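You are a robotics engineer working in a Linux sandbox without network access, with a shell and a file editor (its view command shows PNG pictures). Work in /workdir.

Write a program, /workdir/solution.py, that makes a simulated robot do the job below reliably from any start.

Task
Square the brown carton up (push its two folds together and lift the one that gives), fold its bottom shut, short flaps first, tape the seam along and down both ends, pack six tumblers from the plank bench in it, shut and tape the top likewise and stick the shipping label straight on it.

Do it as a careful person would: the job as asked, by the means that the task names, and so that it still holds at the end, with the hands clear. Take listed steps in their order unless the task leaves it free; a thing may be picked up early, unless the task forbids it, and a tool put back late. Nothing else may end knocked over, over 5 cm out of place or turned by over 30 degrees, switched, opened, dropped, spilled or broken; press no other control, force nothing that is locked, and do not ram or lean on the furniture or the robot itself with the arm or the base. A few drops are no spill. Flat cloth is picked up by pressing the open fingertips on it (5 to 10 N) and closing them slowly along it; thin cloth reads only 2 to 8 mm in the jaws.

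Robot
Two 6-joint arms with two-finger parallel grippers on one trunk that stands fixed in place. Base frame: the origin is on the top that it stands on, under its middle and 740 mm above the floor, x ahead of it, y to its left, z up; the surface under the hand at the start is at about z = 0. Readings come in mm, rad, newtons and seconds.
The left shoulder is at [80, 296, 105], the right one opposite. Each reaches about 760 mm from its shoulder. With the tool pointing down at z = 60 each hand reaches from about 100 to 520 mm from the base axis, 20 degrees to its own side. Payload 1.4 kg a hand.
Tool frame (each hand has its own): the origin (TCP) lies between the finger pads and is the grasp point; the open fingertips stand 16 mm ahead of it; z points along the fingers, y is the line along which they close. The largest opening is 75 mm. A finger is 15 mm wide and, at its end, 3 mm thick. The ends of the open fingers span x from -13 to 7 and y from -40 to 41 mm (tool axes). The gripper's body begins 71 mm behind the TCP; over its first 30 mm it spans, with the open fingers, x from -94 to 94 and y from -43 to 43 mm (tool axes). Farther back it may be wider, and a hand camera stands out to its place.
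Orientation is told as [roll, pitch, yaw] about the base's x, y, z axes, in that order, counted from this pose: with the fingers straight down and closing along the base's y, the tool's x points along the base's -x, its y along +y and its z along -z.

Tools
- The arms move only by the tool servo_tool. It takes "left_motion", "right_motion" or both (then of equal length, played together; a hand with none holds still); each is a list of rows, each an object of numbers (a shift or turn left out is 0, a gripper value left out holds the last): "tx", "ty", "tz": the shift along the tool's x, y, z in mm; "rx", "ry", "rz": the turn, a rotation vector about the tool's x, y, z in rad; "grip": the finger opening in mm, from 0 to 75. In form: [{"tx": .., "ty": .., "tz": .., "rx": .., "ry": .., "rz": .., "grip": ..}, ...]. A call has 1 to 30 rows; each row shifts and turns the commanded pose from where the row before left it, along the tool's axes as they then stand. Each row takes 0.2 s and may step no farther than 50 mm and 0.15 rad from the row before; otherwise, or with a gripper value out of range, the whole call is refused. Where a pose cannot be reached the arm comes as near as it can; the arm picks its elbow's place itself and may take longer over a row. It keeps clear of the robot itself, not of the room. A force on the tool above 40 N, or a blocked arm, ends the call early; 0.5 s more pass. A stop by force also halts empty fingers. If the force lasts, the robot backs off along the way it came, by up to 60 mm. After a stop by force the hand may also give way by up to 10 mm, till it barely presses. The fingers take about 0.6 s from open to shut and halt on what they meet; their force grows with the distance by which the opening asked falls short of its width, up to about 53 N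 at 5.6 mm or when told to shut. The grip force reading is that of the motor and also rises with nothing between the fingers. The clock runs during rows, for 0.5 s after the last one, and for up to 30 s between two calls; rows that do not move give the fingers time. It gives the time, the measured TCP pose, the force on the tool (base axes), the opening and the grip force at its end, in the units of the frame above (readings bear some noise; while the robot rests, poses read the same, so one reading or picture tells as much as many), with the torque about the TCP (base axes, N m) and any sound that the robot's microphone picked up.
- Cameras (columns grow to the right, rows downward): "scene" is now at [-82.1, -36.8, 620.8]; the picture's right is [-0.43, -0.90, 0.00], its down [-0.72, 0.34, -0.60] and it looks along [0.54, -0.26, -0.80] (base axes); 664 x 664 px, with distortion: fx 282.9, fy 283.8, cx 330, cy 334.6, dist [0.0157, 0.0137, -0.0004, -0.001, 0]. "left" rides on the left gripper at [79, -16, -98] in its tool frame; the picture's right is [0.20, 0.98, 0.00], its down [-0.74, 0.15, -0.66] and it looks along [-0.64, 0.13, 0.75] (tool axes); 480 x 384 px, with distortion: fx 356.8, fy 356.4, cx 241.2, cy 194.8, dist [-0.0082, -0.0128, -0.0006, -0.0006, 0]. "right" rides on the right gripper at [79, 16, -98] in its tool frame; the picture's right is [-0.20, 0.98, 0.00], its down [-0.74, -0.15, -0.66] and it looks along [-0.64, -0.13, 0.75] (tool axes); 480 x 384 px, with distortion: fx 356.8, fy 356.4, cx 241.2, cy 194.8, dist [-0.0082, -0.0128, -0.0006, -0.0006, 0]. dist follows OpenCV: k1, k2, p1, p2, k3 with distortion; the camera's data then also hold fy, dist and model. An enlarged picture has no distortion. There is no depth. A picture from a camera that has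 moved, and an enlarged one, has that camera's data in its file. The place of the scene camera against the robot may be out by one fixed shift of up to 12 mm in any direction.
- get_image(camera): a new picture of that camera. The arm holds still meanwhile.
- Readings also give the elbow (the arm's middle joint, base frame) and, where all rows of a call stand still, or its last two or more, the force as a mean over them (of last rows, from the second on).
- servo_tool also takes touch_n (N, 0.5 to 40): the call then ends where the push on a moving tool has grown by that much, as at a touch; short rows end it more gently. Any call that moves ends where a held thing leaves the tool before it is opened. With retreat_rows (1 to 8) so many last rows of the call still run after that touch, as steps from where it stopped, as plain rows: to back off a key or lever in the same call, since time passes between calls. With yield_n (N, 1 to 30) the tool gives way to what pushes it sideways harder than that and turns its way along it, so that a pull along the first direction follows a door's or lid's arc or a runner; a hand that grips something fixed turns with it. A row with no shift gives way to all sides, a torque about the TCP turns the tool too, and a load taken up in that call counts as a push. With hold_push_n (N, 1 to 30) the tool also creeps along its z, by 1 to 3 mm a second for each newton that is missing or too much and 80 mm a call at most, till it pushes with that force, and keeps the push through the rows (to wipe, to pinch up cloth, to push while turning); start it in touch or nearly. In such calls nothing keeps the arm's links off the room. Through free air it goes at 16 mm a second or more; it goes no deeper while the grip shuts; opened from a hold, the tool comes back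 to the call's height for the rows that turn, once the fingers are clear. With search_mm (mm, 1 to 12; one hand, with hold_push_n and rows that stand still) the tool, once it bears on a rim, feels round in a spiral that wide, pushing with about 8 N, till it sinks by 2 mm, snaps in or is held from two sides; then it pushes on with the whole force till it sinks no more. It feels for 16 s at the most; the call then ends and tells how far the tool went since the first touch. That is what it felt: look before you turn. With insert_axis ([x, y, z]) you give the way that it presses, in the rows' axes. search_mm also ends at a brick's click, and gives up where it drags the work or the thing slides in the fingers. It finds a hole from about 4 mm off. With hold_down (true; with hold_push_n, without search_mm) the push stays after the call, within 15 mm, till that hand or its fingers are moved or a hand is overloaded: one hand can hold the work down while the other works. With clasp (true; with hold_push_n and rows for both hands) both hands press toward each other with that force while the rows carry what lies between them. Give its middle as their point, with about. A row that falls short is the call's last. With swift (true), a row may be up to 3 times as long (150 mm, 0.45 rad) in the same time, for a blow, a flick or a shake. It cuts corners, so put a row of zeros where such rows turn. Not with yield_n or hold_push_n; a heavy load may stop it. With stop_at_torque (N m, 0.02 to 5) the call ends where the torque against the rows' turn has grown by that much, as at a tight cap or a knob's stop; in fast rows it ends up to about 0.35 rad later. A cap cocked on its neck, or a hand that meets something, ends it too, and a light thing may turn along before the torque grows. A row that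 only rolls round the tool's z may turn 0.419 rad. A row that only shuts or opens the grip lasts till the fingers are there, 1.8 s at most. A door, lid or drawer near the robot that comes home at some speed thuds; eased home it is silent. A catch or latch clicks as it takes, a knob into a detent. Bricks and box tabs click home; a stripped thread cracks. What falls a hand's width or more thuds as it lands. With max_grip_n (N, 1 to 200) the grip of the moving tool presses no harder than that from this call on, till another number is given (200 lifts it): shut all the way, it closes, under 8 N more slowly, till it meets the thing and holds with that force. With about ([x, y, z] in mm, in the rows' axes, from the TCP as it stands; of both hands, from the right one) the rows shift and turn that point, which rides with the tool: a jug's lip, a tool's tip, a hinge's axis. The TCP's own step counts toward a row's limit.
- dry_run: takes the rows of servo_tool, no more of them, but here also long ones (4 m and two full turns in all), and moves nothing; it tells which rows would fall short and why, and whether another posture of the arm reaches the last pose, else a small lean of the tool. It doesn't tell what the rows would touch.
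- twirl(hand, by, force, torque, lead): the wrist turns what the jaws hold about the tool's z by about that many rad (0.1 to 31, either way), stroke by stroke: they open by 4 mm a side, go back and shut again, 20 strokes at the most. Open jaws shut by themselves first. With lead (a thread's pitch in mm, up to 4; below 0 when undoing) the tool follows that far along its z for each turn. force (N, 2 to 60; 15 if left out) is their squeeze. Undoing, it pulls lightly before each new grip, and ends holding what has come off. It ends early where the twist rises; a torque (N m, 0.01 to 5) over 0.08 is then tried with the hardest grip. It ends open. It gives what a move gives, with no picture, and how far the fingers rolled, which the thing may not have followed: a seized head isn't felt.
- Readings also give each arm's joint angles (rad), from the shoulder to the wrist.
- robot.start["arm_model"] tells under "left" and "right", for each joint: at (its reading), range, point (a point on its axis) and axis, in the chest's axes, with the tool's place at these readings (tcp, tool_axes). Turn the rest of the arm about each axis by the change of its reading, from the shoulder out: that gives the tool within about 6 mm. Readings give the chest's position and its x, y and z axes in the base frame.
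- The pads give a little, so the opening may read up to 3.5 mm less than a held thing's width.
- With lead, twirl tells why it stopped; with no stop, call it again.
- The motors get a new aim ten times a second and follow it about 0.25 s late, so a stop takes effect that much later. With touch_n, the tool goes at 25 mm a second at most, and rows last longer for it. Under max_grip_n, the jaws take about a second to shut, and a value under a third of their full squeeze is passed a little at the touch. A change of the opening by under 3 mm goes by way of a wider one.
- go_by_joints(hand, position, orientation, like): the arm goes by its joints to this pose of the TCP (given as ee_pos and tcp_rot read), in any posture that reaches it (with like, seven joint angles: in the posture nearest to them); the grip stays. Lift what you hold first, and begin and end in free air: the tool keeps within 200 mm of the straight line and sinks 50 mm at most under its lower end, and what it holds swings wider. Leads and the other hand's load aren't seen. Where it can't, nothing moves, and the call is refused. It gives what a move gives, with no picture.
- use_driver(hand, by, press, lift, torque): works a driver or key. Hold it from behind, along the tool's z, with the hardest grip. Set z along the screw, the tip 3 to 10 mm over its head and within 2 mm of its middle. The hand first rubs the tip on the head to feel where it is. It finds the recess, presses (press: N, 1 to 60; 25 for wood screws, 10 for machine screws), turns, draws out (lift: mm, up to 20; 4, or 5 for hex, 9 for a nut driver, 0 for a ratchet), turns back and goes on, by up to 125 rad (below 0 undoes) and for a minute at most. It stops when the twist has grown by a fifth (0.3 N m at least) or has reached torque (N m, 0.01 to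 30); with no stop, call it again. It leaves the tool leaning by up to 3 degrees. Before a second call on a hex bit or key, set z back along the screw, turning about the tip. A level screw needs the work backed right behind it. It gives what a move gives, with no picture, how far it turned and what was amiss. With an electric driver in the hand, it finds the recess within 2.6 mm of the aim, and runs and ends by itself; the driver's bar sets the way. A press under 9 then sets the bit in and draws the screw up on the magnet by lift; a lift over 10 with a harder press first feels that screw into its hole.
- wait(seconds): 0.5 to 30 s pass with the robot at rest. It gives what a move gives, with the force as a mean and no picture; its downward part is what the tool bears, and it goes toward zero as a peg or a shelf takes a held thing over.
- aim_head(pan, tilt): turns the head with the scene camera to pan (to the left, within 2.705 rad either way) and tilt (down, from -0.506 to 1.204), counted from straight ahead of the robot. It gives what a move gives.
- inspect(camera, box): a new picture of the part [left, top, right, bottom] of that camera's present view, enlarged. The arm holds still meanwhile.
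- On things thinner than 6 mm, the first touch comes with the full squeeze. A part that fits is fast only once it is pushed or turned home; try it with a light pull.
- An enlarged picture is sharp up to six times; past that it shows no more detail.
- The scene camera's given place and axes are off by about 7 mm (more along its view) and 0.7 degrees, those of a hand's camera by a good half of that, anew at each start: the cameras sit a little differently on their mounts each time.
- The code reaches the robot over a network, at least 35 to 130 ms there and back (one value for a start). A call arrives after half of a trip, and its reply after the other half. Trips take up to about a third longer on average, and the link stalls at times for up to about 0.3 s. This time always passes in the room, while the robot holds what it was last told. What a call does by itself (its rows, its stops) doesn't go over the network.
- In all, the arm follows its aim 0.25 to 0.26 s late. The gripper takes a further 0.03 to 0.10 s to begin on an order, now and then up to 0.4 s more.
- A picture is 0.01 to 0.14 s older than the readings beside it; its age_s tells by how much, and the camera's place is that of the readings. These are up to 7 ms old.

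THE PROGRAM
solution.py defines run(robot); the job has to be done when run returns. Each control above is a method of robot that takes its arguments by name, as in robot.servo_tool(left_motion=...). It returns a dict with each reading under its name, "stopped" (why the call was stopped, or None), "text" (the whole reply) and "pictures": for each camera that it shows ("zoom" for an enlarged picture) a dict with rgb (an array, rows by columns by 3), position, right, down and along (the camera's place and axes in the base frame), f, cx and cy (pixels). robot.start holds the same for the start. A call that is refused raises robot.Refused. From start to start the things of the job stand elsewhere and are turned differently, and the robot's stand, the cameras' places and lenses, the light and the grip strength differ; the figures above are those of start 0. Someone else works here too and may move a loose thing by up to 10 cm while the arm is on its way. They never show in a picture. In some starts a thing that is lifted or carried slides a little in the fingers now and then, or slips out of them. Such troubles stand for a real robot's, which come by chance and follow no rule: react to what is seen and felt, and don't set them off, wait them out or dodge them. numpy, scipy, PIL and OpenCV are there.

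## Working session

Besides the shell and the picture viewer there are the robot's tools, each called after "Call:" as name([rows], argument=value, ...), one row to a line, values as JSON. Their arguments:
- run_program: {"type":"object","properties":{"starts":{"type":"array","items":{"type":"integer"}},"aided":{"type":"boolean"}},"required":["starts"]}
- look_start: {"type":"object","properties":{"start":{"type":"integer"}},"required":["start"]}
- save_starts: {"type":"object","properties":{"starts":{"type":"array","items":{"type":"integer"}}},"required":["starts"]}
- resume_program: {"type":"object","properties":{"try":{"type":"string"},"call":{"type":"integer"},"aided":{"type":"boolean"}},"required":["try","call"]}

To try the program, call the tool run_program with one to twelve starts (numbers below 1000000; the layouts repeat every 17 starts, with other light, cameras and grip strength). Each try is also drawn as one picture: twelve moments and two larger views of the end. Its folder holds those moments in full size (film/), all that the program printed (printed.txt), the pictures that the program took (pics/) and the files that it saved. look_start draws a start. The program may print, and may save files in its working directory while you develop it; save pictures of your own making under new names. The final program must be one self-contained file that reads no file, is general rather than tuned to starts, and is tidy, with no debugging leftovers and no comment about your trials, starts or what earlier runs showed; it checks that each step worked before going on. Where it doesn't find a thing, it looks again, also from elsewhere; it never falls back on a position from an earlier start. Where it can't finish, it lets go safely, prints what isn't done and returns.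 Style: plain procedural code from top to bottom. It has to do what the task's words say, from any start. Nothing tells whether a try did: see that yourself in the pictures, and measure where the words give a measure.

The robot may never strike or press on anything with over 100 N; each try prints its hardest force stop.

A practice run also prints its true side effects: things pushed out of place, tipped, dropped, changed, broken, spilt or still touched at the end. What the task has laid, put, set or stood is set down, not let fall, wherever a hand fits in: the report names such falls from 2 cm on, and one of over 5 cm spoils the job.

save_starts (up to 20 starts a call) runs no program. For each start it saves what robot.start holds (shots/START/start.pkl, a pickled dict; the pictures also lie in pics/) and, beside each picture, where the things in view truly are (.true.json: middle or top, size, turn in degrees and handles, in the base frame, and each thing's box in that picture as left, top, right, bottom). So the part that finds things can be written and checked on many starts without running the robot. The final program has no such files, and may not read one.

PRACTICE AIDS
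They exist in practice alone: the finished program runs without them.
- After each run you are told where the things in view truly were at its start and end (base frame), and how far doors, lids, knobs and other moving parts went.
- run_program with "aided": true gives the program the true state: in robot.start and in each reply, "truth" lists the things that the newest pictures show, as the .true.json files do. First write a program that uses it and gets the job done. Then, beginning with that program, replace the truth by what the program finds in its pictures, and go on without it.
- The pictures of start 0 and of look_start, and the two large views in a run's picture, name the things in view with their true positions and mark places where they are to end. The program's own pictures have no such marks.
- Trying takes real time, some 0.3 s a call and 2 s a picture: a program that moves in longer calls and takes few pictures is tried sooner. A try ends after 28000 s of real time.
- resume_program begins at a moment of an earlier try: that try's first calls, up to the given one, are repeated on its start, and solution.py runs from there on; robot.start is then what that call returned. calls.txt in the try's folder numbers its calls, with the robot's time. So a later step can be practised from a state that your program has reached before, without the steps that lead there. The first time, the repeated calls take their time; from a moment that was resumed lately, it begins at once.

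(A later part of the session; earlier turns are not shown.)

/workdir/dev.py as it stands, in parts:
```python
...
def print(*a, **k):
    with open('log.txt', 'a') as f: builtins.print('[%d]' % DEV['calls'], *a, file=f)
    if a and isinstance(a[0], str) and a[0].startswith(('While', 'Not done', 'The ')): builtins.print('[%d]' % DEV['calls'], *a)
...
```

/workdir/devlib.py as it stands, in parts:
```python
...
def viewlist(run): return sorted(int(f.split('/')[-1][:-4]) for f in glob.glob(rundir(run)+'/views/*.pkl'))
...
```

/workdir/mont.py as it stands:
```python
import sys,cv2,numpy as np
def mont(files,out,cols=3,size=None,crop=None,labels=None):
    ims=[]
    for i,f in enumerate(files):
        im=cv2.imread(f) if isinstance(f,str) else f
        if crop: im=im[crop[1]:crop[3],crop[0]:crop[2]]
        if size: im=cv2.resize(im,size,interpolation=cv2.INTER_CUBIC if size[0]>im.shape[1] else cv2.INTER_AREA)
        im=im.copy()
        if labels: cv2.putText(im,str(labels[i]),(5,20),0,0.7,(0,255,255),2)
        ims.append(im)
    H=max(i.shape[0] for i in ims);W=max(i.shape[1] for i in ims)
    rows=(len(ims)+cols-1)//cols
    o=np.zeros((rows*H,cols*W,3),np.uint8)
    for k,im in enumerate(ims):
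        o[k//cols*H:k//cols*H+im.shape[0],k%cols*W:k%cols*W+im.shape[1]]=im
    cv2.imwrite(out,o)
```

```bash
cd /workdir; awk -F'[][]' '$2>=425' runs/109_start206/log.txt | cut -c1-220 | head -150
```

```text
[428]    shoved [-43.  42.  39.]
[431]    carton [183. -47.] 9.2 [0.85 0.86 2.5 ]
[431]        C=([173,24,47.0],9,90) Ft=1 I=([184,-47,8.0],9,None) Kt=1 Lt=-1 Rt=0
[434] take right [ 382. -279.] [-1.7  1.4  0. ] -0.83
[438] confirm 0.86 0.85 2
[439]    HEARD thud
[439]    STOP ['stopped in row 12 (right hand): the held thing left the tool; the commanded pose is now the measured one']
[439] While packing the tumblers: a move ended early: stopped in row 12 (right hand): the held thing left the tool; the commanded pose is now the measured one
[439]  ['pack', 'pack_next', 'pack_tumbler', 'travel', 'play']
[439] MARK trouble3 clock 745.3 real 831 cpu 59
[447]    carton [183. -47.] 9.3 [0.84 0.86 2.5 ]
[447]        C=([173,24,47.0],9,90) Ft=1 I=([184,-47,8.0],9,None) Kt=1 Lt=-1 Rt=0
[451] fallen [412. 203.  21.] 30.0 1.08 1.39
[451] fallen [302.  27.  21.] -150.0 0.81 0.89
[451] fallen [214.  15.  21.] -5.0 0.48 0.49
[452] fallen [414. 201.  21.] 40.0 1.2 1.39
[452] fallen [458. 219.  21.] -165.0 0.93 1.23
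[456] fallen [144.   7.  21.] -140.0 0.44 0.35
[460] fallen [ 170. -499.   21.] 20.0 0.66 0.66
[461] fallen [ 528. -515.   21.] -25.0 1.13 0.75
[461] fallen [ 520. -449.   21.] -15.0 0.87 0.72
[462] fallen [ 154. -485.   21.] -85.0 0.64 0.68
[462]    hidden left [310. 105. 165.] 72 126
[465]    hidden right [ 240. -175.  165.] 55 71
[468] fallen [350.  12.  21.] -35.0 0.91 0.72
[468] fallen [336.   0.  21.] -35.0 0.89 0.81
[468] fallen [424. -20.  21.] 125.0 0.83 0.64
[468]    hidden right [ 170. -210.  165.] 27 53
[471] fallen [ 242. -122.   21.] 140.0 0.65 0.59
[471] fallen [ 156. -132.   21.] 150.0 0.63 0.62
[471] fallen [ 204. -126.   21.] 145.0 0.63 0.59
[471]    hidden right [ 485. -105.  165.] 13 40
[474]    hidden left [275.  70. 165.] 53 29
[477]    hidden left [520.  70. 165.] 9 21
[480]    hidden left [345. -35. 165.] 26 14
[483]    hidden right [ 135. -175.  165.] 10 10
[486] fallen [ 162. -130.   21.] 150.0 0.66 0.59
[486] fallen [ 58. -14.  21.] 30.0 0.79 0.56
[486] fallen [ 222. -122.   21.] 145.0 0.65 0.58
[486] fallen [272.   2.  21.] -25.0 0.82 0.78
[486] fallen [ 246. -118.   21.] 145.0 0.63 0.59
[489] fallen [412. 201.  21.] 30.0 1.13 1.38
[489] fallen [302.  27.  21.] -145.0 0.84 0.9
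[489] fallen [214.  15.  21.] -5.0 0.45 0.46
[490] fallen [412. 201.  21.] 35.0 1.21 1.39
[490] fallen [458. 219.  21.] -165.0 0.94 1.23
[494] fallen [144.   7.  21.] -140.0 0.43 0.36
[499] fallen [ 528. -515.   21.] -25.0 1.13 0.75
[499] fallen [ 528. -451.   21.] -20.0 0.9 0.71
[500] fallen [ 140. -499.   21.] -40.0 0.53 0.64
[500]    hidden left [310. 105. 165.] 72 126
[503]    hidden right [ 240. -175.  165.] 55 71
[506] fallen [350.  10.  21.] -35.0 0.9 0.75
[506] fallen [334.  -4.  21.] -35.0 0.87 0.82
[506] fallen [422. -22.  21.] 125.0 0.83 0.67
[506]    hidden right [ 170. -210.  165.] 27 53
[509] fallen [ 240. -122.   21.] 140.0 0.64 0.59
[509] fallen [ 178. -118.   21.] 165.0 0.63 0.58
[509] fallen [150.  -4.  21.] 100.0 0.84 0.8
[509]    hidden right [ 485. -105.  165.] 13 40
[512]    hidden left [275.  70. 165.] 53 29
[515]    hidden left [520.  70. 165.] 9 21
[516]    STOP ['stopped in row 12 (left hand): the arm was blocked; the commanded pose is now the measured one']
[516] While packing the tumblers: a move ended early: stopped in row 12 (left hand): the arm was blocked; the commanded pose is now the measured one
[516]  ['pack', 'gather_tumblers', 'see_tumblers', 'search', 'tumblers_on_bench', 'bench_closeups', 'hidden_closeups', 'travel', 'play']
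[516] MARK trouble4 clock 873.0 real 969 cpu 85
[522]    carton [184. -46.] 9.0 [0.84 0.86 2.5 ]
[522]        C=([173,24,47.0],9,90) I=([184,-47,8.0],9,None) Kt=1 Lt=-1 Rt=0
[526] fallen [412. 203.  21.] 25.0 1.16 1.37
[526] fallen [302.  27.  21.] -150.0 0.86 0.89
[526] fallen [214.  15.  21.] -5.0 0.47 0.45
[527] fallen [414. 201.  21.] 40.0 1.19 1.39
[527] fallen [458. 219.  21.] -165.0 0.93 1.24
[531] fallen [146.   3.  21.] -140.0 0.42 0.35
[535] fallen [ 170. -499.   21.] 20.0 0.66 0.66
[536] fallen [ 528. -515.   21.] -25.0 1.13 0.75
[536] fallen [ 520. -449.   21.] -15.0 0.87 0.72
[537] fallen [ 154. -485.   21.] -85.0 0.64 0.68
[537]    hidden left [310. 105. 165.] 74 123
[540] fallen [292. -62.  21.] -95.0 0.75 0.76
[540]    hidden right [ 240. -175.  165.] 55 68
[543] fallen [352.  12.  21.] -35.0 0.89 0.74
[543] fallen [336.   0.  21.] -35.0 0.87 0.82
[543] fallen [430. -16.  21.] 120.0 0.81 0.62
[543]    hidden right [ 170. -210.  165.] 27 51
[546] fallen [ 242. -122.   21.] 145.0 0.65 0.58
[546] fallen [ 176. -120.   21.] 165.0 0.62 0.58
[546] fallen [154.  -8.  21.] 100.0 0.86 0.84
[546]    hidden right [ 485. -105.  165.] 13 38
[549]    hidden left [275.  70. 165.] 54 27
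[552] fallen [ 244. -130.   21.] -5.0 0.93 0.78
[552]    hidden left [520.  70. 165.] 9 19
[553]    STOP ['stopped in row 12 (left hand): the arm was blocked; the commanded pose is now the measured one']
[553] While packing the tumblers: a move ended early: stopped in row 12 (left hand): the arm was blocked; the commanded pose is now the measured one
[553]  ['pack', 'gather_tumblers', 'see_tumblers', 'search', 'tumblers_on_bench', 'bench_closeups', 'hidden_closeups', 'travel', 'play']
[553] MARK trouble5 clock 926.1 real 1034 cpu 97
[559]    carton [178. -51.] 10.2 [0.82 0.86 2.5 ]
[559]        C=([165,20,47.0],10,90) I=([178,-51,8.0],10,None) Kt=1 Lt=-1 Rt=0
[563] fallen [412. 203.  21.] 25.0 1.15 1.38
[563] fallen [294.  23.  21.] -150.0 0.78 0.86
[563] fallen [206.   9.  21.] 10.0 0.44 0.53
[564] fallen [414. 201.  21.] 40.0 1.21 1.39
[564] fallen [458. 219.  21.] -165.0 0.93 1.23
[567] fallen [264.   7.  21.] -45.0 0.99 1.07
[568] fallen [130.   9.  21.] -125.0 0.5 0.32
[572] fallen [ 170. -499.   21.] 20.0 0.66 0.65
[573] fallen [ 528. -515.   21.] -25.0 1.13 0.75
[573] fallen [ 526. -447.   21.] -35.0 0.89 0.73
[574] fallen [ 154. -485.   21.] -85.0 0.64 0.68
[574]    hidden left [310.  70. 165.] 90 114
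[577] fallen [260. -64.  21.] 15.0 0.59 0.77
[577]    hidden right [ 240. -175.  165.] 61 58
[580] fallen [352.  16.  21.] -35.0 0.92 0.73
[580] fallen [340.   4.  21.] -35.0 0.9 0.83
[580] fallen [420. -20.  21.] 125.0 0.82 0.67
[580]    hidden right [ 170. -210.  165.] 29 38
[583] fallen [ 240. -126.   21.] 140.0 0.64 0.61
[583] fallen [ 168. -134.   21.] 150.0 0.64 0.58
[583]    hidden right [ 485. -105.  165.] 12 26
[586]    hidden left [520.  70. 165.] 9 18
[592] fallen [412. 203.  21.] 30.0 1.12 1.38
[592] fallen [294.  23.  21.] -150.0 0.78 0.85
[592] fallen [206.   9.  21.] 10.0 0.42 0.54
[593] fallen [412. 201.  21.] 35.0 1.22 1.39
[593] fallen [458. 219.  21.] -165.0 0.94 1.23
[596] fallen [264.   7.  21.] -45.0 0.99 1.09
[597] fallen [130.   9.  21.] -125.0 0.5 0.31
[602] fallen [ 528. -515.   21.] -25.0 1.13 0.75
[602] fallen [ 528. -451.   21.] -20.0 0.9 0.71
[603] fallen [ 140. -499.   21.] -40.0 0.52 0.66
[603]    hidden left [310.  70. 165.] 90 114
[606] fallen [260. -66.  21.] 15.0 0.64 0.84
[606]    hidden right [ 240. -175.  165.] 61 58
[609] fallen [352.  12.  21.] -35.0 0.88 0.73
[609] fallen [338.   0.  21.] -35.0 0.9 0.81
[609] fallen [418. -20.  21.] 125.0 0.81 0.67
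[609]    hidden right [ 170. -210.  165.] 29 38
[612] fallen [ 242. -126.   21.] 140.0 0.64 0.6
[612] fallen [ 168. -134.   21.] 150.0 0.64 0.59
[612]    hidden right [ 485. -105.  165.] 12 26
[615]    hidden left [520.  70. 165.] 9 18
[622] fallen [412. 205.  21.] 25.0 1.06 1.38
[623] fallen [412. 205.  21.] 30.0 1.15 1.38
[623] fallen [458. 223.  21.] -160.0 0.86 1.22
[627] fallen [138.   5.  21.] -135.0 0.47 0.39
[632] fallen [ 528. -513.   21.] -25.0 1.14 0.76
[632] fallen [ 532. -449.   21.] -35.0 0.91 0.7
[632] fallen [ 562. -531.   21.] 155.0 0.89 0.76
[633] fallen [ 150. -483.   21.] 40.0 0.52 0.5
[633]    hidden left [310.  70. 165.] 94 105
```

```bash
cd /workdir; cat src/f_look.py
```

```text
# ---------------------------------------------------------------- keeping track of the things

def note_carton(frame, shape, skew=0):
    points = carton_panels(**shape)[0].reshape(-1, 3)
    STATE['carton'], STATE['shape'], STATE['skew'] = frame, shape, skew
    STATE['solids']['carton'] = solid(frame, *zip(points.min(0) * [1, 1, 0] - 1, points.max(0) + 1))


def note_label(label):
    STATE['label'] = label
    STATE['solids']['feeder'] = solid(label, (-26, 92), (-60, 60), (-75, 0))
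    STATE['solids']['label'] = solid(label, (-50, -26), (-38, 38), (-75, 2))


def note_gun(gun):
    STATE['gun'] = gun
    STATE['solids']['gun'] = solid(gun, (40, 243), (-46, 81), (-29, 29))
    STATE['solids']['handle'] = solid(gun, (-64, 40), (-11, 11), (-29, 16))


def note_tumbler(name, spot):
    STATE['tumblers'][name] = vec(*spot[:2], 0)
    STATE['solids'][name] = solid(pose((*spot[:2], 0)), (-23, 23), (-23, 23), (0, GLASS_HEIGHT))


def note_fallen(name, frame):
    STATE['fallen'][name] = frame
    STATE['solids'][name] = solid(frame, (-23, 23), (-23, 23), (0, GLASS_HEIGHT))


def forget_tumbler(name):
    for kind in ('tumblers', 'fallen', 'solids'):
        STATE[kind].pop(name, None)


def missed_by(spot):
    """The hand, once for each time that one has reached for a tumbler at that spot in vain."""
    return [hand for hand, there in STATE['misses'] if np.hypot(*(there - spot)[:2]) < 12]


def turn_head(by):
    if by != STATE.get('head turn', 0):
        STATE['robot'].aim_head(pan=HEAD[0] + by, tilt=HEAD[1])
        STATE['head turn'] = by
    STATE['overview'] = look('scene')
    return STATE['overview']


def search(what, find):
    """Tries find on an overview of the bench; if need be again with the right arm swung aside and the head turned."""
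    park('left', 'right')
    for posture, head in ((PARKED, 0), (AWAY, 0), (AWAY, -0.3), (PARKED, 0.4)):
        if np.abs(true_joints('right', aim('right')) - posture).max() > 0.05:
            travel(right=true_pose('right', posture))
        found = find(turn_head(head))
        if found is not None:
            break
    if head:
        turn_head(0)
    park('right')
    if found is None:
        raise Trouble('%s not found' % what)
    return found


def fixtures_in(view):
    (wall_score, wall), (leaflet_score, leaflet) = find_wall(view), find_leaflet(view)
    return (wall, leaflet) if wall_score > 0.3 and leaflet_score > 0.2 else None


def label_near(guess):
    view = look_at(corners(guess, (-90, 90), (-80, 80), (0,)))
    label, size = fit_label(view, guess)
    return label if np.abs(size - (100, 76)).max() < 5 else None


def label_in(view):
    labels = (label_near(guess) for score, guess in label_guesses(view) if score > 1.5)
    return next((label for label in labels if label is not None), None)


def gun_in(view):
    """Once it has been dropped, the gun may lie on either side."""
    best = (0.33, None)
    for _, guess in gun_guesses(view, False) + (gun_guesses(view, True) if STATE.get('gun dropped') else []):
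        gun, share = fit_gun(look_at(corners(guess, (-90, 200), (-50, 100), (-29, 29))), guess)
        print('gun', gun[:2, 3], np.degrees(yaw_of(gun)).round(1), round(gun[2, 2]), round(share, 2), apply(gun, (90, 18, 0))[:2].round(), [(t.get('centre'), t.get('yaw'), t.get('tilt'), t.get('handles')) for t in view.get('truth') or [] if 'gun' in t['name']])  # DEV
        best = max(best, (share, gun), key=lambda fit: fit[0])
        if share > (0.65 if STATE.get('gun dropped') else 0.33):
            break
    return best[1]


def flat_carton_in(view):
    for _, guess in flat_carton_guesses(view):
        close = look_at(corners(guess, (-190, 190), (-135, 135), (0,)))
        frame, support = max((fit_carton(close, FLAT, guess @ place(0, 0, turn)) for turn in (0, 180)), key=lambda fit: fit[1])
        if support > 0.7:
            return frame
    return None


def in_plain_sight(eye, points, margin):
    """For each point, whether the line from it to the eye passes the carton and the feeder by that margin."""
    lines = points[:, None] + np.linspace(0, 0.8, 40)[:, None] * (eye - points)[:, None]
    return np.min([solid_distance(lines, STATE['solids'][name]).min(1) for name in ('carton', 'feeder')], 0) > margin


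def between_fingers(hand, T, points):
    """Which of the points the camera of a hand at T sees steeply between its open fingers."""
    eye = vec(79, -16 * SIDE[hand], -98)
    rays = apply(inverse(T), points) - eye
    at_tips = eye + rays * (TIP[2] - eye[2]) / rays[:, 2:]
    seen = (np.abs(at_tips[:, :2]) < (42, 25)).all(1) & (rays @ T[2, :3] < -0.64 * np.linalg.norm(rays, axis=1))
    seen[seen] = in_plain_sight(apply(T, eye), points[seen], 5)
    return seen


def hidden_closeups(view):
    """Pictures from the hands' cameras of the places that are hidden from the head, each with its area."""
    spots = patch(100, 580, -400, 300, 12) + 40 * Z
    for name in ('carton', 'feeder', 'leaflet', 'wall'):
        spots = spots[solid_distance(spots, STATE['solids'][name]) > 20]
    spots = spots[~in_plain_sight(view['T'][:3, 3], spots, 8)]
    poses = [(h, raised(h, pose(spot + 100 * Z, leaning(bearing(spot, h) + turn, 0.1)), 65))
             for h in SIDE for spot in patch(130, 520, -360, 280, 35) for turn in (0, -0.6, 0.6) if base_distance(h, spot) < 540]
    options = [(h, T, between_fingers(h, T, spots)) for h, T in poses]
    options = [(h, T, seen) for h, T, seen in options if seen.any() and roomiest(h, [[T]], 75)[0] > 15]
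    unseen = np.ones(len(spots), bool)
    while options := [option for option in options if (option[2] & unseen).sum() > 3]:
        hand, T, seen = max(options, key=lambda option: (option[2] & unseen).sum())
        unseen &= ~seen
        print('   hidden', hand, T[:3, 3].round(), seen.sum(), unseen.sum())  # DEV
        travel({hand: 75}, **{hand: T})
        close = look(hand)
        park(hand)
        low, high = spots[seen].min(0) - 20, spots[seen].max(0) + 20
        yield close, (low[0], high[0], low[1], high[1])


def bench_closeups(view, first):
    """Enlarged pictures of the bench, tile by tile from a first place on, each with its tile; last, of what is hidden."""
    grid, free = free_wood(view)
    tiles = [(x, x + 240, y, y + 270) for x in (-60, 180, 420) for y in (-540, -270, 0, 270)]
    for x0, x1, y0, y1 in sorted(tiles, key=lambda t: np.hypot(t[0] + 120 - first[0], t[2] + 135 - first[1])):
        if free[(grid[..., 0] > x0) & (grid[..., 0] < x1) & (grid[..., 1] > y0) & (grid[..., 1] < y1)].any():
            yield look_at(corners(np.eye(4), (x0 - 25, x1 + 25), (y0 - 25, y1 + 25), (GLASS_HEIGHT,))), (x0 - 4, x1 + 4, y0 - 4, y1 + 4)
    yield from hidden_closeups(view)


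def distinct(finds):
    """One find for each tumbler, the clearest first. The rim of a fallen one can pass for that of a standing one."""
    kept = []
    for find in sorted(finds, key=lambda find: (find[2][2, 2] > 0.5, -find[0])):
        if all(np.linalg.norm(find[1] - other[1], axis=1).min() > 30 for other in kept):
            kept.append(find)
    return sorted(kept, key=lambda find: -find[0])


def tumblers_on_bench(view):
    """The poses of the tumblers that are not packed yet, looked for till all of them are beyond doubt. Fallen ones are
    looked for only where one is missed."""
    known = [spot for spot in STATE['tumblers'].values() if not missed_by(spot)]
    count, flat, found = 6 - len(STATE['packed']), STATE['shape'] is FLAT, []
    taken = [STATE['solids'][name] for name in ('feeder', 'leaflet', *GUN_PARTS) + ('carton',) * (not flat)]
    for close, (x0, x1, y0, y1) in bench_closeups(view, np.mean([vec(280, -50, 0)] + 9 * known, 0)):
        fallen = fallen_in(close, vec(x0 + x1, y0 + y1) / 2, 140) if STATE.get('one is lost') else []
        standing = [(score, pose((*spot, 0))) for score, spot in tumblers_in(close, (x0, x1, y0, y1))]
        for score, frame in fallen + standing:
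            middle = apply(frame, GLASS_HEIGHT / 2 * Z)
            foot, sight = vec(*middle[:2], 5), close['T'][:3, 3] - middle
            if x0 < middle[0] < x1 and y0 < middle[1] < y1 and min(solid_distance(foot, box) for box in taken) > 6:
                lift = FLAT_TOP * (flat and solid_distance(foot, STATE['solids']['carton']) < 0)
                score += any(np.hypot(*(middle - spot)[:2]) < 10 for spot in known)
                found.append((score, np.array([middle, rim_place(close, frame)]), shifted(frame, lift * sight / sight[2])))
        found = distinct(found)
        if sum(score > CLEAR_RIM for score, _, _ in found) >= count:
            break
    looked_for_fallen, STATE['one is lost'] = STATE.get('one is lost'), sum(score > 0.45 for score, _, _ in found) < count
    if len(found) < count or (STATE['one is lost'] and not looked_for_fallen):
        return None
    return [frame for _, _, frame in found[:count]]


def see_tumblers():
    frames = search('tumblers', tumblers_on_bench)
    for name in [*STATE['tumblers'], *STATE['fallen']]:
        forget_tumbler(name)
    for k, frame in enumerate(frames):
        if frame[2, 2] > 0.5:
            note_tumbler('tumbler %d' % k, frame[:3, 3])
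        else:
            note_fallen('tumbler %d' % k, frame)
    print('tumblers', [T[:2, 3].round().tolist() for T in frames], list(STATE['fallen']))  # DEV


def see_gun():
    note_gun(search('tape gun', gun_in))


def see_label():
    note_label(search('label', label_in))


def carton_view(frame, shape, margin):
    points = carton_panels(**shape)[0].reshape(-1, 3)
    return look_at(corners(frame, *zip(points.min(0) - [margin, margin, 0], points.max(0) + [margin, margin, 0])))


def see_carton(*expected):
    """Finds the carton in one of the expected (frame, shape) pairs, at first near them and then farther off, and gives
    its shape. Without any, it is expected as last noted."""
    expected = expected or [(STATE['carton'], STATE['shape'])]
    for margin, shifts, needed in ((50, (0,), 0.7), (140, (-100, -50, 0, 50, 100), 0.62)):
        view = carton_view(*expected[0], margin)
        fits = [(*fit_carton(view, shape, shifted(frame, (dx, dy, 0)), 32, 0.24), shape)
                for frame, shape in expected for dx in shifts for dy in shifts]
        frame, support, shape = max(fits, key=lambda fit: fit[1])
        frame, support, skew = fit_skewed(view, shape, frame)
        if support <= needed and len(shifts) > 1 and 'upper' in shape and 'taped' not in shape:
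            frame, support = fit_carton(view, flap_angles(view, shape | {'skew': skew}, frame, (2, 3, 0, 1)), frame, 8, 0)
        DEV_CARTON(frame, [round(f[1], 2) for f in fits[:4]] + [support, skew])  # DEV
        if support > needed:
            note_carton(frame, shape, skew)
            STATE['carton view'] = view
            return shape
        park(*(h for h in SIDE if h not in STATE['holding']))
    raise Trouble('the carton is not to be seen in the shape that it should have')


def see_flaps(*flaps):
    """The angles of these upper flaps in the last picture of the carton."""
    shape = {'upper': (0, 0, 0, 0), 'skew': STATE['skew']} | STATE['shape']
    upper = flap_angles(STATE['carton view'], shape, STATE['carton'], flaps)['upper']
    print('flaps', upper)  # DEV
    return [upper[k] for k in flaps]


def confirm_carton():
    """With the hands beside it, makes sure that the carton still stands where it did."""
    frame, shape = STATE['carton'], STATE['shape'] | {'skew': STATE['skew']}
    view = carton_view(frame, shape, 20)
    seen, support = fit_carton(view, shape, frame, 14, 0)
    unmoved = edge_support(view, in_sight(view, frame, *carton_panels(**shape)))
    print('confirm', round(unmoved, 2), round(support, 2), round(apart(seen, frame)[0]))  # DEV
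    if max(support, unmoved) < 0.45 or (apart(seen, frame)[0] > 9 and support > unmoved + 0.05):
        raise Trouble('the carton has been moved')


def survey():
    wall, leaflet = search('wall and leaflet', fixtures_in)
    STATE['solids']['wall'] = solid(wall, (0, 200), (-2000, 2000), (-100, 1500))
    STATE['solids']['leaflet'] = solid(leaflet @ pose(R=ry(np.pi / 6)), (0, 170), (-210, 210), (0, 306))
    STATE['wood'] = free_wood(STATE['overview'])
    see_label()
    note_carton(search('carton', flat_carton_in), FLAT)
    see_gun()
    STATE['homes'] = {'label': STATE['label'], 'gun': STATE['gun']}
```

```bash
cd /workdir; cat src/h_tumbler.py src/j_flaps.py
```

```text
# ---------------------------------------------------------------- tumblers

GLASS_GRIP = 49.0
GRASP_TILTS = (0, 0.3, 0.5, 0.7)
ROW_Y, WELL = 39.0, (120, 155, 185, 215, 245)
# holds on a fallen tumbler, in its own frame: those from which it can be turned upright, and those for moving it only
LYING = pose(R=ry(-1.48))
RIGHTING = [LYING @ pose((42, 0, 6), leaning(turn, tilt)) for turn, tilt in ((np.pi, 0.9), (0, -0.6), (np.pi, 0.72))]
ACROSS = [LYING @ pose((along, 0, up), leaning(turn, tilt)) for along, up in ((42, 6), (42, 12), (18, 4), (18, 11))
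          for tilt in (0, 0.35, 0.7, -0.35) for turn in (np.pi, 0)]
LENGTHWISE = [LYING @ pose((28, 0, 6), leaning(turn, tilt)) for tilt in (0.35, 0.1, 0.6, -0.3, 0.85, -0.55)
              for turn in (np.pi / 2, -np.pi / 2)]


def from_under_label(spot):
    """The shift that takes a tumbler at that spot out from under the label, which overhangs its feeder."""
    shifts = (far * rz(heading)[:, 0] for far in (0, 6, 12, 18, 100) for heading in np.arange(12) * np.pi / 6)
    return next(shift for shift in shifts if solid_distance(vec(*spot[:2], 5) + shift, STATE['solids']['label']) > 32)


def tumbler_grasp(hand, spot, tilt, name):
    """The roomiest pose with that tilt for holding a tumbler at a spot on the bench, and its margin. A hand that has
    missed there twice doesn't try again."""
    if missed_by(spot).count(hand) > 1 or np.linalg.norm(from_under_label(spot)) > 20:
        return -np.inf, None
    grasps = (pose((*spot[:2], GLASS_GRIP), leaning(bearing(spot, hand) + turn, tilt))
              for turn in np.radians([0, 20, -20, 40, -40, 60, -60, 80, -80, 100, -100]))
    margin, way = roomiest(hand, ([T, raised(hand, T, 25), raised(hand, T, 65)] for T in grasps
                                  if reach_margin(hand, shifted(T, 12 * Z)) > 0.05), 68, [name], ample=14)
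    return margin, way and way[0]


def grippable(name):
    return any(tumbler_grasp(hand, STATE['tumblers'][name], tilt, name)[0] > 3 for tilt in GRASP_TILTS for hand in SIDE)


def confirm_tumbler(hand, spot):
    """How far off its spot the hand's camera sees the tumbler under it. A place that surprises has to show in two
    pictures. Seen at a flat angle, a rim that seems nearer or farther is rather higher or lower."""
    (x, y), expected = spot[:2], 0 * Z
    for _ in range(2):
        view = look(hand)
        rims = tumblers_in(view, (x - 18, x + 18, y - 18, y + 18), hidden=5)
        off = min((vec(*(rim - (x, y)), 0) for score, rim in rims if score > 0.45), default=1e3 * X, key=np.linalg.norm)
        sight = unit(vec(x, y, GLASS_HEIGHT) - view['T'][:3, 3])
        off = off - sight * (off @ sight) * np.clip((0.75 + sight[2]) / 0.3, 0, 0.9)
        print('take', hand, spot[:2].round(), off.round(1), sight[2].round(2))  # DEV
        if np.linalg.norm(off - expected) < 4 and np.linalg.norm(off) < 15:
            return off
        expected = off
    STATE['misses'].append((hand, spot))
    raise Trouble('a tumbler is not where it was')


def grip_tumbler(hand, name, grasp, frame, rest):
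    """Grips the tumbler that has that pose, and lifts it. With the hand at rest, it would stand on the bench."""
    move(step=15, **{hand: [raised(hand, grasp, 30), grasp]})
    if not 36 < set_grip(hand, 0, max_grip_n=15) - 10 * abs(grasp[:3, 1] @ frame[:3, 2]) < 54:
        STATE['misses'].append((hand, frame[:3, 3]))
        set_grip(hand, 68)
        raise Trouble('the fingers have missed a tumbler')
    forget_tumbler(name)
    STATE['holding'][hand] = (name, rest, rest[2, 3] + (inverse(frame) @ where(hand))[2, 3] - (inverse(frame) @ grasp)[2, 3])
    STATE['held'][hand] = apply(inverse(grasp) @ frame, tumbler_outline(6))
    out = shifted(grasp, from_under_label(frame[:3, 3]))
    move(step=20, **{hand: [raised(hand, out, up) for up in (6, 30, 65)]})


def take_tumbler(hand, name, grasp):
    travel({hand: 68}, **{hand: raised(hand, grasp, 65)})
    move(step=20, **{hand: raised(hand, grasp, 40)})
    off = confirm_tumbler(hand, grasp[:3, 3])
    grip_tumbler(hand, name, shifted(grasp, off), pose(grasp[:3, 3] * [1, 1, 0] + off), shifted(grasp, off * [1, 1, 0]))


def let_go(hand, opening):
    del STATE['holding'][hand]
    STATE['held'][hand], STATE['load'][hand] = np.zeros((0, 3)), (0, None)
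    set_grip(hand, opening)


def put_tumbler(hand, spot):
    name, _, height = STATE['holding'][hand]
    spot = shifted(spot, (height - spot[2, 3]) * Z)
    travel(**{hand: raised(hand, spot, 65)})
    move(step=15, **{hand: [raised(hand, spot, 30), raised(hand, spot, 8), shifted(spot, -3 * Z)]})
    here = where(hand)
    let_go(hand, 68 if gap(hand) < 52 else 75)
    note_tumbler(name, here[:3, 3])
    move(step=20, **{hand: [raised(hand, spot, 30), raised(hand, spot, 65)]})


def free_spots(name, zones):
    """Places on the bench where a tumbler would stand clear of the zones and of everything else."""
    grid, free = (a[::4, ::4] for a in STATE['wood'])
    spots = grid[(free > 40) & (grid[..., 0] > 100) & (grid[..., 0] < 560) & (np.abs(grid[..., 1]) < 520)]
    zones = zones + [solid(SITE, (-125, 125), (-95, 95), (0, 100))] * (STATE['shape'] is UPRIGHT)
    for margin, box in [(35, zone) for zone in zones] + [(58, box) for n, box in STATE['solids'].items() if n != name]:
        spots = spots[solid_distance(spots + 10 * Z, box) > margin]
    return spots


def pull_free(name):
    """Takes a tumbler's wall loosely between the fingertips and slides it out of a tight spot. Tells whether it could."""
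    spot, boxes = STATE['tumblers'][name], [box for other, box in STATE['solids'].items() if other != name]
    headings, turns = np.radians(np.arange(0, 360, 30)), (np.pi / 2, -np.pi / 2)
    for tilt, far, heading, hand, turn in itertools.product((0, 0.35, 0.7), (40, 70), headings, SIDE, turns):
        shift = far * rz(heading)[:, 0]
        fork = fingers_at(spot + 22 * unit(shift) + (56 - 6 * tilt) * Z, leaning(heading + turn, tilt), vec(-5, 0, 8 * tilt))
        way = [raised(hand, fork, 60), shifted(fork, 20 * Z), fork, shifted(fork, shift), shifted(fork, shift + 20 * Z)]
        if (roomiest(hand, [way], 20, [name])[0] > 4
                and sweep_room(frames_along([pose(spot), pose(spot + shift)], 20), tumbler_outline(12), boxes) > 12
                and max(tumbler_grasp(hand, spot + shift, tilt, name)[0] for tilt in GRASP_TILTS[:2]) > 10):
            print('pull free', hand, spot, shift)  # DEV
            park(OTHER[hand])
            travel({hand: 68}, **{hand: way[0]})
            fix = confirm_tumbler(hand, spot)
            way = [shifted(T, fix) for T in way]
            set_grip(hand, 20, max_grip_n=200)
            move(step=10, **{hand: way[1:3]})
            set_grip(hand, 8)
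            move(step=6, **{hand: way[3]})
            set_grip(hand, 18)
            move(step=10, **{hand: [way[4], raised(hand, way[4], 40)]})
            note_tumbler(name, spot + fix + shift)
            return True
    return False


def relocate(name, spots, takers=()):
    """Moves a tumbler to the first of these spots that a hand can set it down on, and from which these takers can
    grip it upright. Tells whether there was one."""
    for needed in (10, 3):
        grasps = [(h, tilt, *tumbler_grasp(h, STATE['tumblers'][name], tilt, name)) for tilt in GRASP_TILTS for h in SIDE]
        grasps = [grasp for grasp in grasps if grasp[2] > needed]
        for spot in spots if grasps else ():
            for hand, tilt, _, grasp in grasps:
                margin, there = tumbler_grasp(hand, spot, tilt, name)
                if margin > needed and all(tumbler_grasp(h, spot, 0, name)[0] > needed for h in takers):
                    print('relocate', hand, tilt, spot[:2])  # DEV
                    park(OTHER[hand])
                    take_tumbler(hand, name, grasp)
                    put_tumbler(hand, there)
                    return True
    return False


def fallen_grasp(hand, frame, name, holds):
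    """The roomiest of these holds on a fallen tumbler: the margin and the hand's pose."""
    margin, way = roomiest(hand, ([T, raised(hand, T, 30), raised(hand, T, 70)] for T in frame @ holds
                                  if reach_margin(hand, shifted(T, 10 * Z)) > 0.07), 70, [name], ample=10)
    return margin, way and way[0]


def resting_pose(hand, name, hold, upright):
    """Where the hand that holds a fallen tumbler so can stand it on the bench, or else lay it down so that a hand can."""
    frame = STATE['fallen'][name]
    spots = sorted(free_spots(name, []), key=lambda spot: abs(base_distance(hand, spot) - 400) + np.linalg.norm(spot - frame[:3, 3]) / 3)
    for spot, yaw in itertools.product(spots[:80:2] + spots[80:320:6], range(0, 360, 30)):
        there = place(*spot[:2], yaw) @ (np.eye(4) if upright else pose((-29, 0, frame[2, 3])) @ inverse(LYING))
        T = there @ hold
        if (reach_margin(hand, shifted(T, 10 * Z)) > 0.1 and roomiest(hand, [[T, raised(hand, T, 65)]], 70, [name])[0] > 9
                and (upright or any(fallen_grasp(h, there, name, RIGHTING)[0] >= 10 for h in SIDE))):
            return T
    return None


def move_fallen(name, holds):
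    """Lifts a fallen tumbler by one of these holds and sets it down at a free place. Tells whether there was room."""
    frame = STATE['fallen'][name]
    for hand in sorted(SIDE, key=missed_by(frame[:3, 3]).count):
        margin, grasp = fallen_grasp(hand, frame, name, holds)
        rest = resting_pose(hand, name, inverse(frame) @ grasp, holds is RIGHTING) if margin > 2 else None
        if rest is not None:
            print('stand up', hand, len(holds), round(margin), (inverse(LYING) @ inverse(frame) @ grasp)[:3, 2:].T.round(1).tolist())  # DEV
            park(OTHER[hand])
            travel({hand: 75 if holds is LENGTHWISE else 72}, **{hand: raised(hand, grasp, 70)})
            grip_tumbler(hand, name, grasp, frame, rest)
            put_tumbler(hand, rest)
            return True
    return False


def move_neighbour(name, within):
    """Moves the nearest standing tumbler away from a fallen one. Tells whether there was one that near."""
    middle = apply(STATE['fallen'][name], GLASS_HEIGHT / 2 * Z) * [1, 1, 0]
    zone = solid(pose(middle), (-within, within), (-within, within), (0, 100))
    for other, spot in sorted(STATE['tumblers'].items(), key=lambda item: np.linalg.norm(item[1] - middle)):
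        if np.linalg.norm(spot - middle) < within and (
                relocate(other, sorted(free_spots(other, [zone]), key=lambda there: np.linalg.norm(there - spot)))
                or not grippable(other) and pull_free(other)):
            return True
    return False


def move_carton_off(name):
    """Carries the open carton away from a tumbler that has rolled against it. Tells whether it could."""
    here, outline = STATE['carton'], apply(STATE['fallen'][name], tumbler_outline(12))
    if STATE['shape'] is UPRIGHT and solid_distance(outline, STATE['solids']['carton']).min() < 40:
        for goal in (shifted(here, s * far * Y) for far in (70, 100, 140, 180) for s in (1, -1)):
            if solid_distance(outline, solid(goal, (-104, 104), (-74, 74), (0, 100))).min() > 45 and carrying_room(goal, FAR_CLASP) > 0:
                bring_carton(goal, 20)
                return True
    return False


def gather_tumblers():
    """Finds the tumblers that are not packed yet, and stands up any that has fallen over. Where there is no room to do
    that at once, the tumbler or what it lies against is moved first."""
    for _ in range(8):
        see_tumblers()
        if not STATE['fallen']:
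            return
        STATE['one is lost'] = True
        if not any(move_fallen(name, RIGHTING) or move_fallen(name, ACROSS) or move_neighbour(name, 90)
                   or move_fallen(name, LENGTHWISE) or move_carton_off(name) or move_neighbour(name, 170)
                   for name in list(STATE['fallen'])):
            raise Trouble('no hand can stand a fallen tumbler up')
    raise Trouble('a tumbler does not stay upright')


def clear_tumblers(zones):
    """Sets the tumblers that stand in these zones aside, if possible where the hands that will pack them reach well.
    Tells whether all could be moved."""
    def blocking():
        return [n for n, spot in STATE['tumblers'].items() if min(solid_distance(spot + 10 * Z, zone) for zone in zones) < 30]

    def best_spots(name):
        aside = [spot for n, spot in STATE['tumblers'].items() if n not in blocking()]
        short = [h for h in ('right', 'left') if sum(base_distance(h, spot) < 440 for spot in aside) < 3] or ['left']
        return sorted(free_spots(name, zones), key=lambda spot: np.linalg.norm(spot - STATE['tumblers'][name]) + 3 * min(
            max(0, base_distance(h, spot) - 435) + 30 * k for k, h in enumerate(short)))

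    while names := sorted(blocking(), key=lambda n: -STATE['tumblers'][n][0]):
        if not (any(relocate(name, best_spots(name)) for name in names)
                or any(pull_free(name) for name in names if not grippable(name))):
            break
    park('left', 'right')
    return not names


def well_path(hand, x, y, heights):
    """Poses above one another in the open carton, tilted only as far as the wrist needs at each height."""
    path = []
    for z in heights:
        poses = [STATE['carton'] @ pose((x, y, z), leaning(-SIDE[hand] * np.pi / 2, tilt)) for tilt in np.arange(0, 0.9, 0.04)]
        path.append(next((T for T in poses if reach_margin(hand, T) > 0.05), poses[0]))
    return path


def row_end(hand):
    """The end of the hand's row where its next tumbler belongs; 0 for the middle."""
    return (1, -1, 0)[STATE['packed'].count(hand)]


def close_up_row(hand):
    """Counts the newest tumbler of the hand's row, pushes it into its corner with shut fingers and leaves the carton."""
    end, y = row_end(hand), ROW_Y * SIDE[hand]
    STATE['packed'].append(hand)
    move(step=15, **{hand: well_path(hand, 44 * end, y, (120,))})
    if end:
        set_grip(hand, 0, max_grip_n=200)
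        move(step=15, **{hand: well_path(hand, -14 * end, y, (120, 56))})
        steer(hand, well_path(hand, 46 * end, y, (56,))[0], within=3, step=6, axes=(1, 1, 0))
        print('   shoved', tip_in(STATE['carton'], hand).round())  # DEV
    move(step=20, **{hand: well_path(hand, 25 * end, y, (70,) * abs(end) + WELL)})
    park(hand)
    see_carton()


def pack_tumbler(hand):
    """Sets the held tumbler down in the hand's own row: the first two on the short flaps, whence they go into the
    corners, the third between them."""
    end = row_end(hand)
    seat = (9 if end else 5) + STATE['holding'][hand][2]
    path = well_path(hand, 44 * end, ROW_Y * SIDE[hand], (*WELL[::-1], seat + 10, seat - 3))
    confirm_carton()
    travel(**{hand: path[0]})
    width = gap(hand)
    move(step=15, **{hand: path[1:]})
    above = where(hand)[2, 3] - seat
    print('   packed', hand, tip_in(STATE['carton'], hand, (0, 0, 0)).round(), round(above), gap(hand))  # DEV
    if above > 12 or gap(hand) < width - 3:
        move(step=15, **{hand: path[4::-1]})
        raise Trouble('a tumbler does not go down to the floor of the carton')
    let_go(hand, 56)
    close_up_row(hand)


def pack_next():
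    """Packs one tumbler, or else moves one to where a hand whose row isn't full can grip it upright."""
    hands = [h for h in ('right', 'left') if STATE['packed'].count(h) < 3]
    options = [(base_distance(OTHER[h], spot), h, name, *tumbler_grasp(h, spot, 0, name))
               for h in hands for name, spot in STATE['tumblers'].items()]
    options = [option for option in options if option[3] > 5]
    if options:
        _, hand, name, _, grasp = max(options, key=lambda option: option[0])
        park(OTHER[hand])
        take_tumbler(hand, name, grasp)
        pack_tumbler(hand)
    elif not any(relocate(name, sorted(free_spots(name, []), key=lambda s: np.linalg.norm(s - spot)
                                       + 5 * max(0, base_distance(hands[0], s) - 430)), hands[:1])
                 for name, spot in list(STATE['tumblers'].items())):
        if not any(pull_free(name) for name in list(STATE['tumblers']) if not grippable(name)):
            raise Trouble('no hand can get at a tumbler')


# ---------------------------------------------------------------- flaps

def fold_flap_pair(frame, half, hinge, leans, yaw, opening, furthest):
    """Both hands at once fold the two upper flaps that stand half from the middle along the frame's y, and hold them
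    for a while. The fingers' lean from upright goes from the first value to the second as the flaps come level."""
    def at(hand, angle, push=0.0, off=0.0):
        inward, a = -SIDE[hand] * Y, np.radians(angle)
        along, normal = np.cos(a) * Z + np.sin(a) * inward, np.cos(a) * inward - np.sin(a) * Z
        R = leaning((yaw - np.pi / 2) * SIDE[hand], np.radians(np.interp(angle, (0, 90), leans)))
        tip = hinge * Z - half * inward + 53 * along - (2 + off) * normal
        return pushing(hand, frame @ fingers_at(tip, R), push * frame[:3, :3] @ normal)

    def go(*stations):
        move(step=10, **{h: [at(h, *station) for station in stations] for h in SIDE})
        print('   fold', stations[-1], *(tip_in(frame, h).round() for h in SIDE))  # DEV

    travel({h: opening for h in SIDE}, **{h: raised(h, at(h, 0, 0, 25), 40) for h in SIDE})
    confirm_carton()
    go((0, 0, 20), (0, 0, 5), (15, 1.5), (30, 3), (45, 4))
    go(*((angle, 4) for angle in np.linspace(60, furthest, 6)), (furthest, 7))
    pause(4)
    go(*((angle,) for angle in np.linspace(furthest - 15, furthest - 75, 5)))
    move(**{h: raised(h, shifted(aim(h), 35 * SIDE[h] * frame[:3, 1]), 40) for h in SIDE})
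    park('left', 'right')


def at_top_end(hand, carton, inward, z):
    """The fingertips at the hand's own end of the upright carton, measured from that short flap's hinge."""
    if hand == 'left':
        return carton @ fingers_at((102 - inward, 33, 91 + z), leaning(-np.pi / 2, 0.35))
    return carton @ fingers_at((inward - 102, 12, 91 + z), leaning(1.05, 0.9) @ rz(-1.0))


def crease_top_short_flaps(hands):
    """Each of these hands in turn folds its flap down onto the tumblers, while the other backs the carton's far end."""
    carton = STATE['carton']
    travel({h: 0 for h in SIDE}, **{h: raised(h, at_top_end(h, carton, -22, 46), 50) for h in SIDE})
    confirm_carton()
    move(step=15, **{h: at_top_end(h, carton, -22, 46) for h in SIDE})
    for hand in hands:
        stop, inward = OTHER[hand], -SIDE[hand] * carton[:3, 0]
        move(step=15, **{stop: at_top_end(stop, carton, -20, -12)})
        steer(stop, at_top_end(stop, carton, -3, -12), -1.5 * inward)
        lead = 0 * Z
        for depth, z in ((12, 48), (24, 48), (42, 40)):
            lead = steer(hand, at_top_end(hand, carton, depth, z), 4 * inward, lead)
            carton = carton @ pose((tip_in(carton, stop)[0] - 106 * SIDE[stop], 0, 0))
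        steer(hand, at_top_end(hand, carton, 48, 15), inward - 3 * Z)
        bear_down(hand, at_top_end(hand, carton, 42, -14), 6)
        move(step=15, **{stop: [at_top_end(stop, carton, -20, -12), at_top_end(stop, carton, -22, 46)]})
        pause(6)
        snap()  # DEV
        move(step=15, **{hand: [at_top_end(hand, carton, 40, 46), at_top_end(hand, carton, -22, 46)]})
    return carton


def hold_top_short_flaps():
    """Leaves one open finger of the left hand on each short flap."""
    carton = STATE['carton']

    def holder(x, z):
        return at_top_end('left', carton, 102 - x, z)

    travel({h: 0 for h in SIDE}, **{h: at_top_end(h, carton, -22, 46) for h in SIDE})
    move(grips={'left': 75}, left=holder(20, 55), right=at_top_end('right', carton, 38, 46))
    steer('right', at_top_end('right', carton, 38, -8), -3 * Z, within=3, rounds=3)
    lead = steer('left', holder(15, 8), -2 * Z, within=3)
    snap()  # DEV
    lead = steer('left', holder(0, -3), -2 * Z, lead, within=2, rounds=4)
    move(step=15, right=[at_top_end('right', carton, 34, 15), at_top_end('right', carton, -22, 46)])
    lead = steer('left', holder(0, -4), -4 * Z, lead, within=2.5)
    move(left=shifted(pushing('left', holder(0, -4), -4 * Z - 2.5 * carton[:3, 1]), lead))
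    snap()  # DEV


def long_flap_poses(hand, carton, other):
    """Poses for the closed fingers on a long flap: beside it, along its fold, and off it again."""
    spots = ((-25, 90), (-25, 60), (-10, 60), (18, 56), (38, 46), (43, 20), (42, 2), (35, 40), (10, 75))
    side = SIDE[hand]
    turns = (rz(yaw * side) @ leaning(-side * np.pi / 2, lean) @ rz(-side * roll)
             for lean in (1.05, 0.85, 1.2) for yaw in (0.4, 0, 0.7) for roll in (1.5, 1.0, 0))
    poses = roomiest(hand, ([carton @ fingers_at((0, side * (72 - inward), 95 + z), R) for inward, z in spots[:5]]
                            for R in turns), ignore=['carton'], other=other)[1]
    return [fingers_at(apply(carton, (0, side * (72 - inward), 95 + z)), poses[0][:3, :3]) for inward, z in spots]


def fold_top_long_flaps(holding):
    """The right long flap goes first and takes the short ones over, if the left hand is holding them."""
    carton, poses = STATE['carton'], {}
    for hand in ('right', 'left'):
        inward = -SIDE[hand] * carton[:3, 1]
        way = poses[hand] = long_flap_poses(hand, carton, arm_at(OTHER[hand]))
        travel({hand: 0}, **{hand: way[0]})
        move(step=15, **{hand: way[1:3]})
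        lead = steer(hand, way[3], 4.5 * inward - 2 * Z)
        snap()  # DEV
        steer(hand, way[4], 3 * inward - 3 * Z, lead)
        snap()  # DEV
        if hand == 'right' and holding:
            move(step=15, left=[shifted(where('left'), 25 * Z), raised('left', shifted(where('left'), 12 * inward), 125)])
            snap()  # DEV
        steer(hand, way[5], inward - 4 * Z)
        bear_down(hand, way[6], 10)
        snap()  # DEV
    pause(6)
    move(step=15, **{h: poses[h][7:] for h in SIDE})
    snap()  # DEV
```

```bash
cd /workdir; cat devlib.py | head -70; cat sheet.py; python3 -c "
from devlib import *
print([v for v in viewlist('109_start206')][-200:])" | cut -c1-3000
```

```text
import glob,pickle,sys
exec(''.join(open(f).read() for f in sorted(glob.glob('/workdir/src/*.py'))))
np.set_printoptions(precision=2,suppress=True,linewidth=220)
from mont import mont
def rundir(r): return sorted(glob.glob(f'/workdir/runs/{r}*'))[-1]
def loadview(run,n):
    d=rundir(run); v=pickle.load(open(f'{d}/views/{n:03d}.pkl','rb'))
    v['rgb']=cv2.imread(f'{d}/views/{n:03d}.png')[...,::-1].copy(); return v
def viewlist(run): return sorted(int(f.split('/')[-1][:-4]) for f in glob.glob(rundir(run)+'/views/*.pkl'))
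def down(yaw=0, tilt=0, az=None):
    az = yaw if az is None else az
    return rz(az) @ ry(-tilt) @ rz(yaw - az) @ TOOL_DOWN
def logs(run):
    out=[]
    with open(rundir(run)+'/log.pkl','rb') as f:
        while True:
            try: out.append(pickle.load(f))
            except EOFError: return out
rad=np.radians
def blank(): STATE.update(sag=np.zeros(6), load={h:(0,None) for h in SIDE}, offset={h:np.zeros(6) for h in SIDE}, shift={h:np.zeros(3) for h in SIDE},held={h:np.zeros((0,3)) for h in SIDE},solids={})
def dense(hand,g):
    P=hand_points(hand,g); ex=[]
    for s in (1,-1):
        prof=[(16,2,-4),(0,4.5,-19),(-15,7,-35),(-28,12,-48),(-42,18,-62),(-50,22,-77),(-58,27,-92),(-70,27,-92)]
        ex+=[(x,s*min(g/2+th,56),z) for z,th,x0 in prof for x in np.linspace(x0,7,6)]
        ex+=[(x,s*43,z) for z in (-75,-95) for x in np.linspace(-92,5,6)]
    return np.vstack([P,ex])
def forces(run,mark='end',lo=0,hi=9999,point=TIP):
    st,_=pickle.load(open(rundir(run)+'/mark_%s.pkl'%mark,'rb')); STATE.update(st)
    for n,cmd,r in logs(run):
        if not lo<=n<=hi: continue
        out=[]
        for h in SIDE:
            qc=ik(h,cmd[h])[0]; q=ik(h,read_pose(h,r))[0]; tau=(qc-q)*STIFFNESS
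            J=jacobian(h,q,point)[:3]*1e-3; w=1/np.array([1,1,1,.15,.15,.15])
            F=np.linalg.lstsq(J.T*w[:,None],tau*w,rcond=None)[0]
            out.append('%s tip %s F %s'%(h[0],apply(to_true(h,read_pose(h,r)),point).round(),F.round(1)))
        print(n,' | '.join(out))
import json
def layout(n):
    out={}
    for f in glob.glob(f'/workdir/shots/{n}/pics/*.true.json'):
        d=json.load(open(f)); d=d if isinstance(d,list) else d.get('things',d)
        for t in d:
            p=t.get('centre') or t.get('top') or t.get('middle')
            out[(t['name'],tuple(p))]=t
    return list(out.values())
def named(L,name): return [t for t in L if t['name']==name]
SURVEY=[0,1,2,3,4,6,7,9,10,12,14,16]
def sv(n,call): return loadview('059_start%d'%n if n!=1 else '059_start1/../059_start1',call)
def rundir(r):
    return r if r.startswith('/') else '/workdir/runs/'+r if os.path.isdir('/workdir/runs/'+r) else sorted(glob.glob(f'/workdir/runs/{r}*'))[-1]
import os
def state(run,mark='end'): STATE.update(pickle.load(open(rundir(run)+'/mark_%s.pkl'%mark,'rb'))[0])
def all_truth(run):
    out={}
    for c in viewlist(run):
        v=pickle.load(open(f'{rundir(run)}/views/{c:03d}.pkl','rb'))
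        for t in v['truth'] or []: out[(t['name'],tuple(t.get('centre') or t.get('top') or t.get('middle')))]=t
    return list(out.values())
DEV_SCORES=[]
def survey(n):
    r='059_start%d'%n; state(r); V={c:loadview(r,c) for c in viewlist(r) if c>50 or c<9}
    for c,v in V.items():
        if c<9: v['T']=v['T']@STATE['scene_fix']
    STATE['bench hue']={'scene':bench_hue([V[51]])}
    return V,all_truth(r)
def err(T,t,dyaw=0,local=(0,0,0)):
    C=pose((*t['centre'][:2],0),rz(rad(t['yaw']+dyaw)))@pose(local); E=inverse(C)@T
    return np.round([E[0,3],E[1,3],np.degrees(yaw_of(E))],1)
# usage: sheet.py run first last cols size
import sys,glob,cv2
from mont import mont
import os; d=f"/workdir/runs/{sys.argv[1]}"; d=d if os.path.isdir(d) else sorted(glob.glob(d+"*"))[-1]
a=sys.argv[2]; cols=int(sys.argv[3]); sz=int(sys.argv[4])
fs=sorted(glob.glob(d+'/views/*.png'),key=lambda f:int(f.split('/')[-1].split('.')[0]))
num=lambda f:int(f.split('/')[-1].split('.')[0])
if a.startswith('last'): fs=fs[-int(a[4:]):]
elif '-' in a: lo,hi=map(int,a.split('-')); fs=[f for f in fs if lo<=num(f)<=hi]
else: fs=[f for f in fs if num(f) in map(int,a.split(','))]
ims=[]
for f in fs:
    im=cv2.imread(f); k=sz/im.shape[1]; ims.append(cv2.resize(im,None,fx=k,fy=k,interpolation=cv2.INTER_AREA if k<1 else cv2.INTER_CUBIC))
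mont(ims,'/workdir/v/a.png',cols,labels=[num(f) for f in fs]); print(len(fs),'pictures')
[193, 195, 203, 205, 225, 227, 231, 233, 237, 239, 245, 247, 254, 262, 264, 271, 272, 273, 275, 282, 285, 288, 326, 328, 334, 336, 342, 344, 348, 350, 351, 352, 353, 354, 355, 356, 357, 358, 359, 362, 363, 367, 378, 381, 385, 395, 398, 399, 403, 413, 416, 417, 421, 431, 434, 438, 440, 447, 448, 449, 450, 451, 452, 453, 454, 455, 456, 457, 458, 459, 460, 461, 462, 464, 467, 470, 473, 476, 479, 482, 485, 488, 489, 490, 491, 492, 493, 494, 495, 496, 497, 498, 499, 500, 502, 505, 508, 511, 514, 517, 522, 523, 524, 525, 526, 527, 528, 529, 530, 531, 532, 533, 534, 535, 536, 537, 539, 542, 545, 548, 551, 554, 559, 560, 561, 562, 563, 564, 565, 566, 567, 568, 569, 570, 571, 572, 573, 574, 576, 579, 582, 585, 588, 591, 592, 593, 594, 595, 596, 597, 598, 599, 600, 601, 602, 603, 605, 608, 611, 614, 617, 621, 622, 623, 624, 625, 626, 627, 628, 629, 630, 631, 632, 633, 635, 638, 641, 644, 647, 650, 653, 654, 655, 656, 657, 658, 659, 660, 661, 662, 663, 664, 665, 667, 670, 673, 676, 679, 682, 683]
```

```bash
cd /workdir; python3 sheet.py 109_start206 438,448,455,464,473,482 3 520
```

```text
6 pictures
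```

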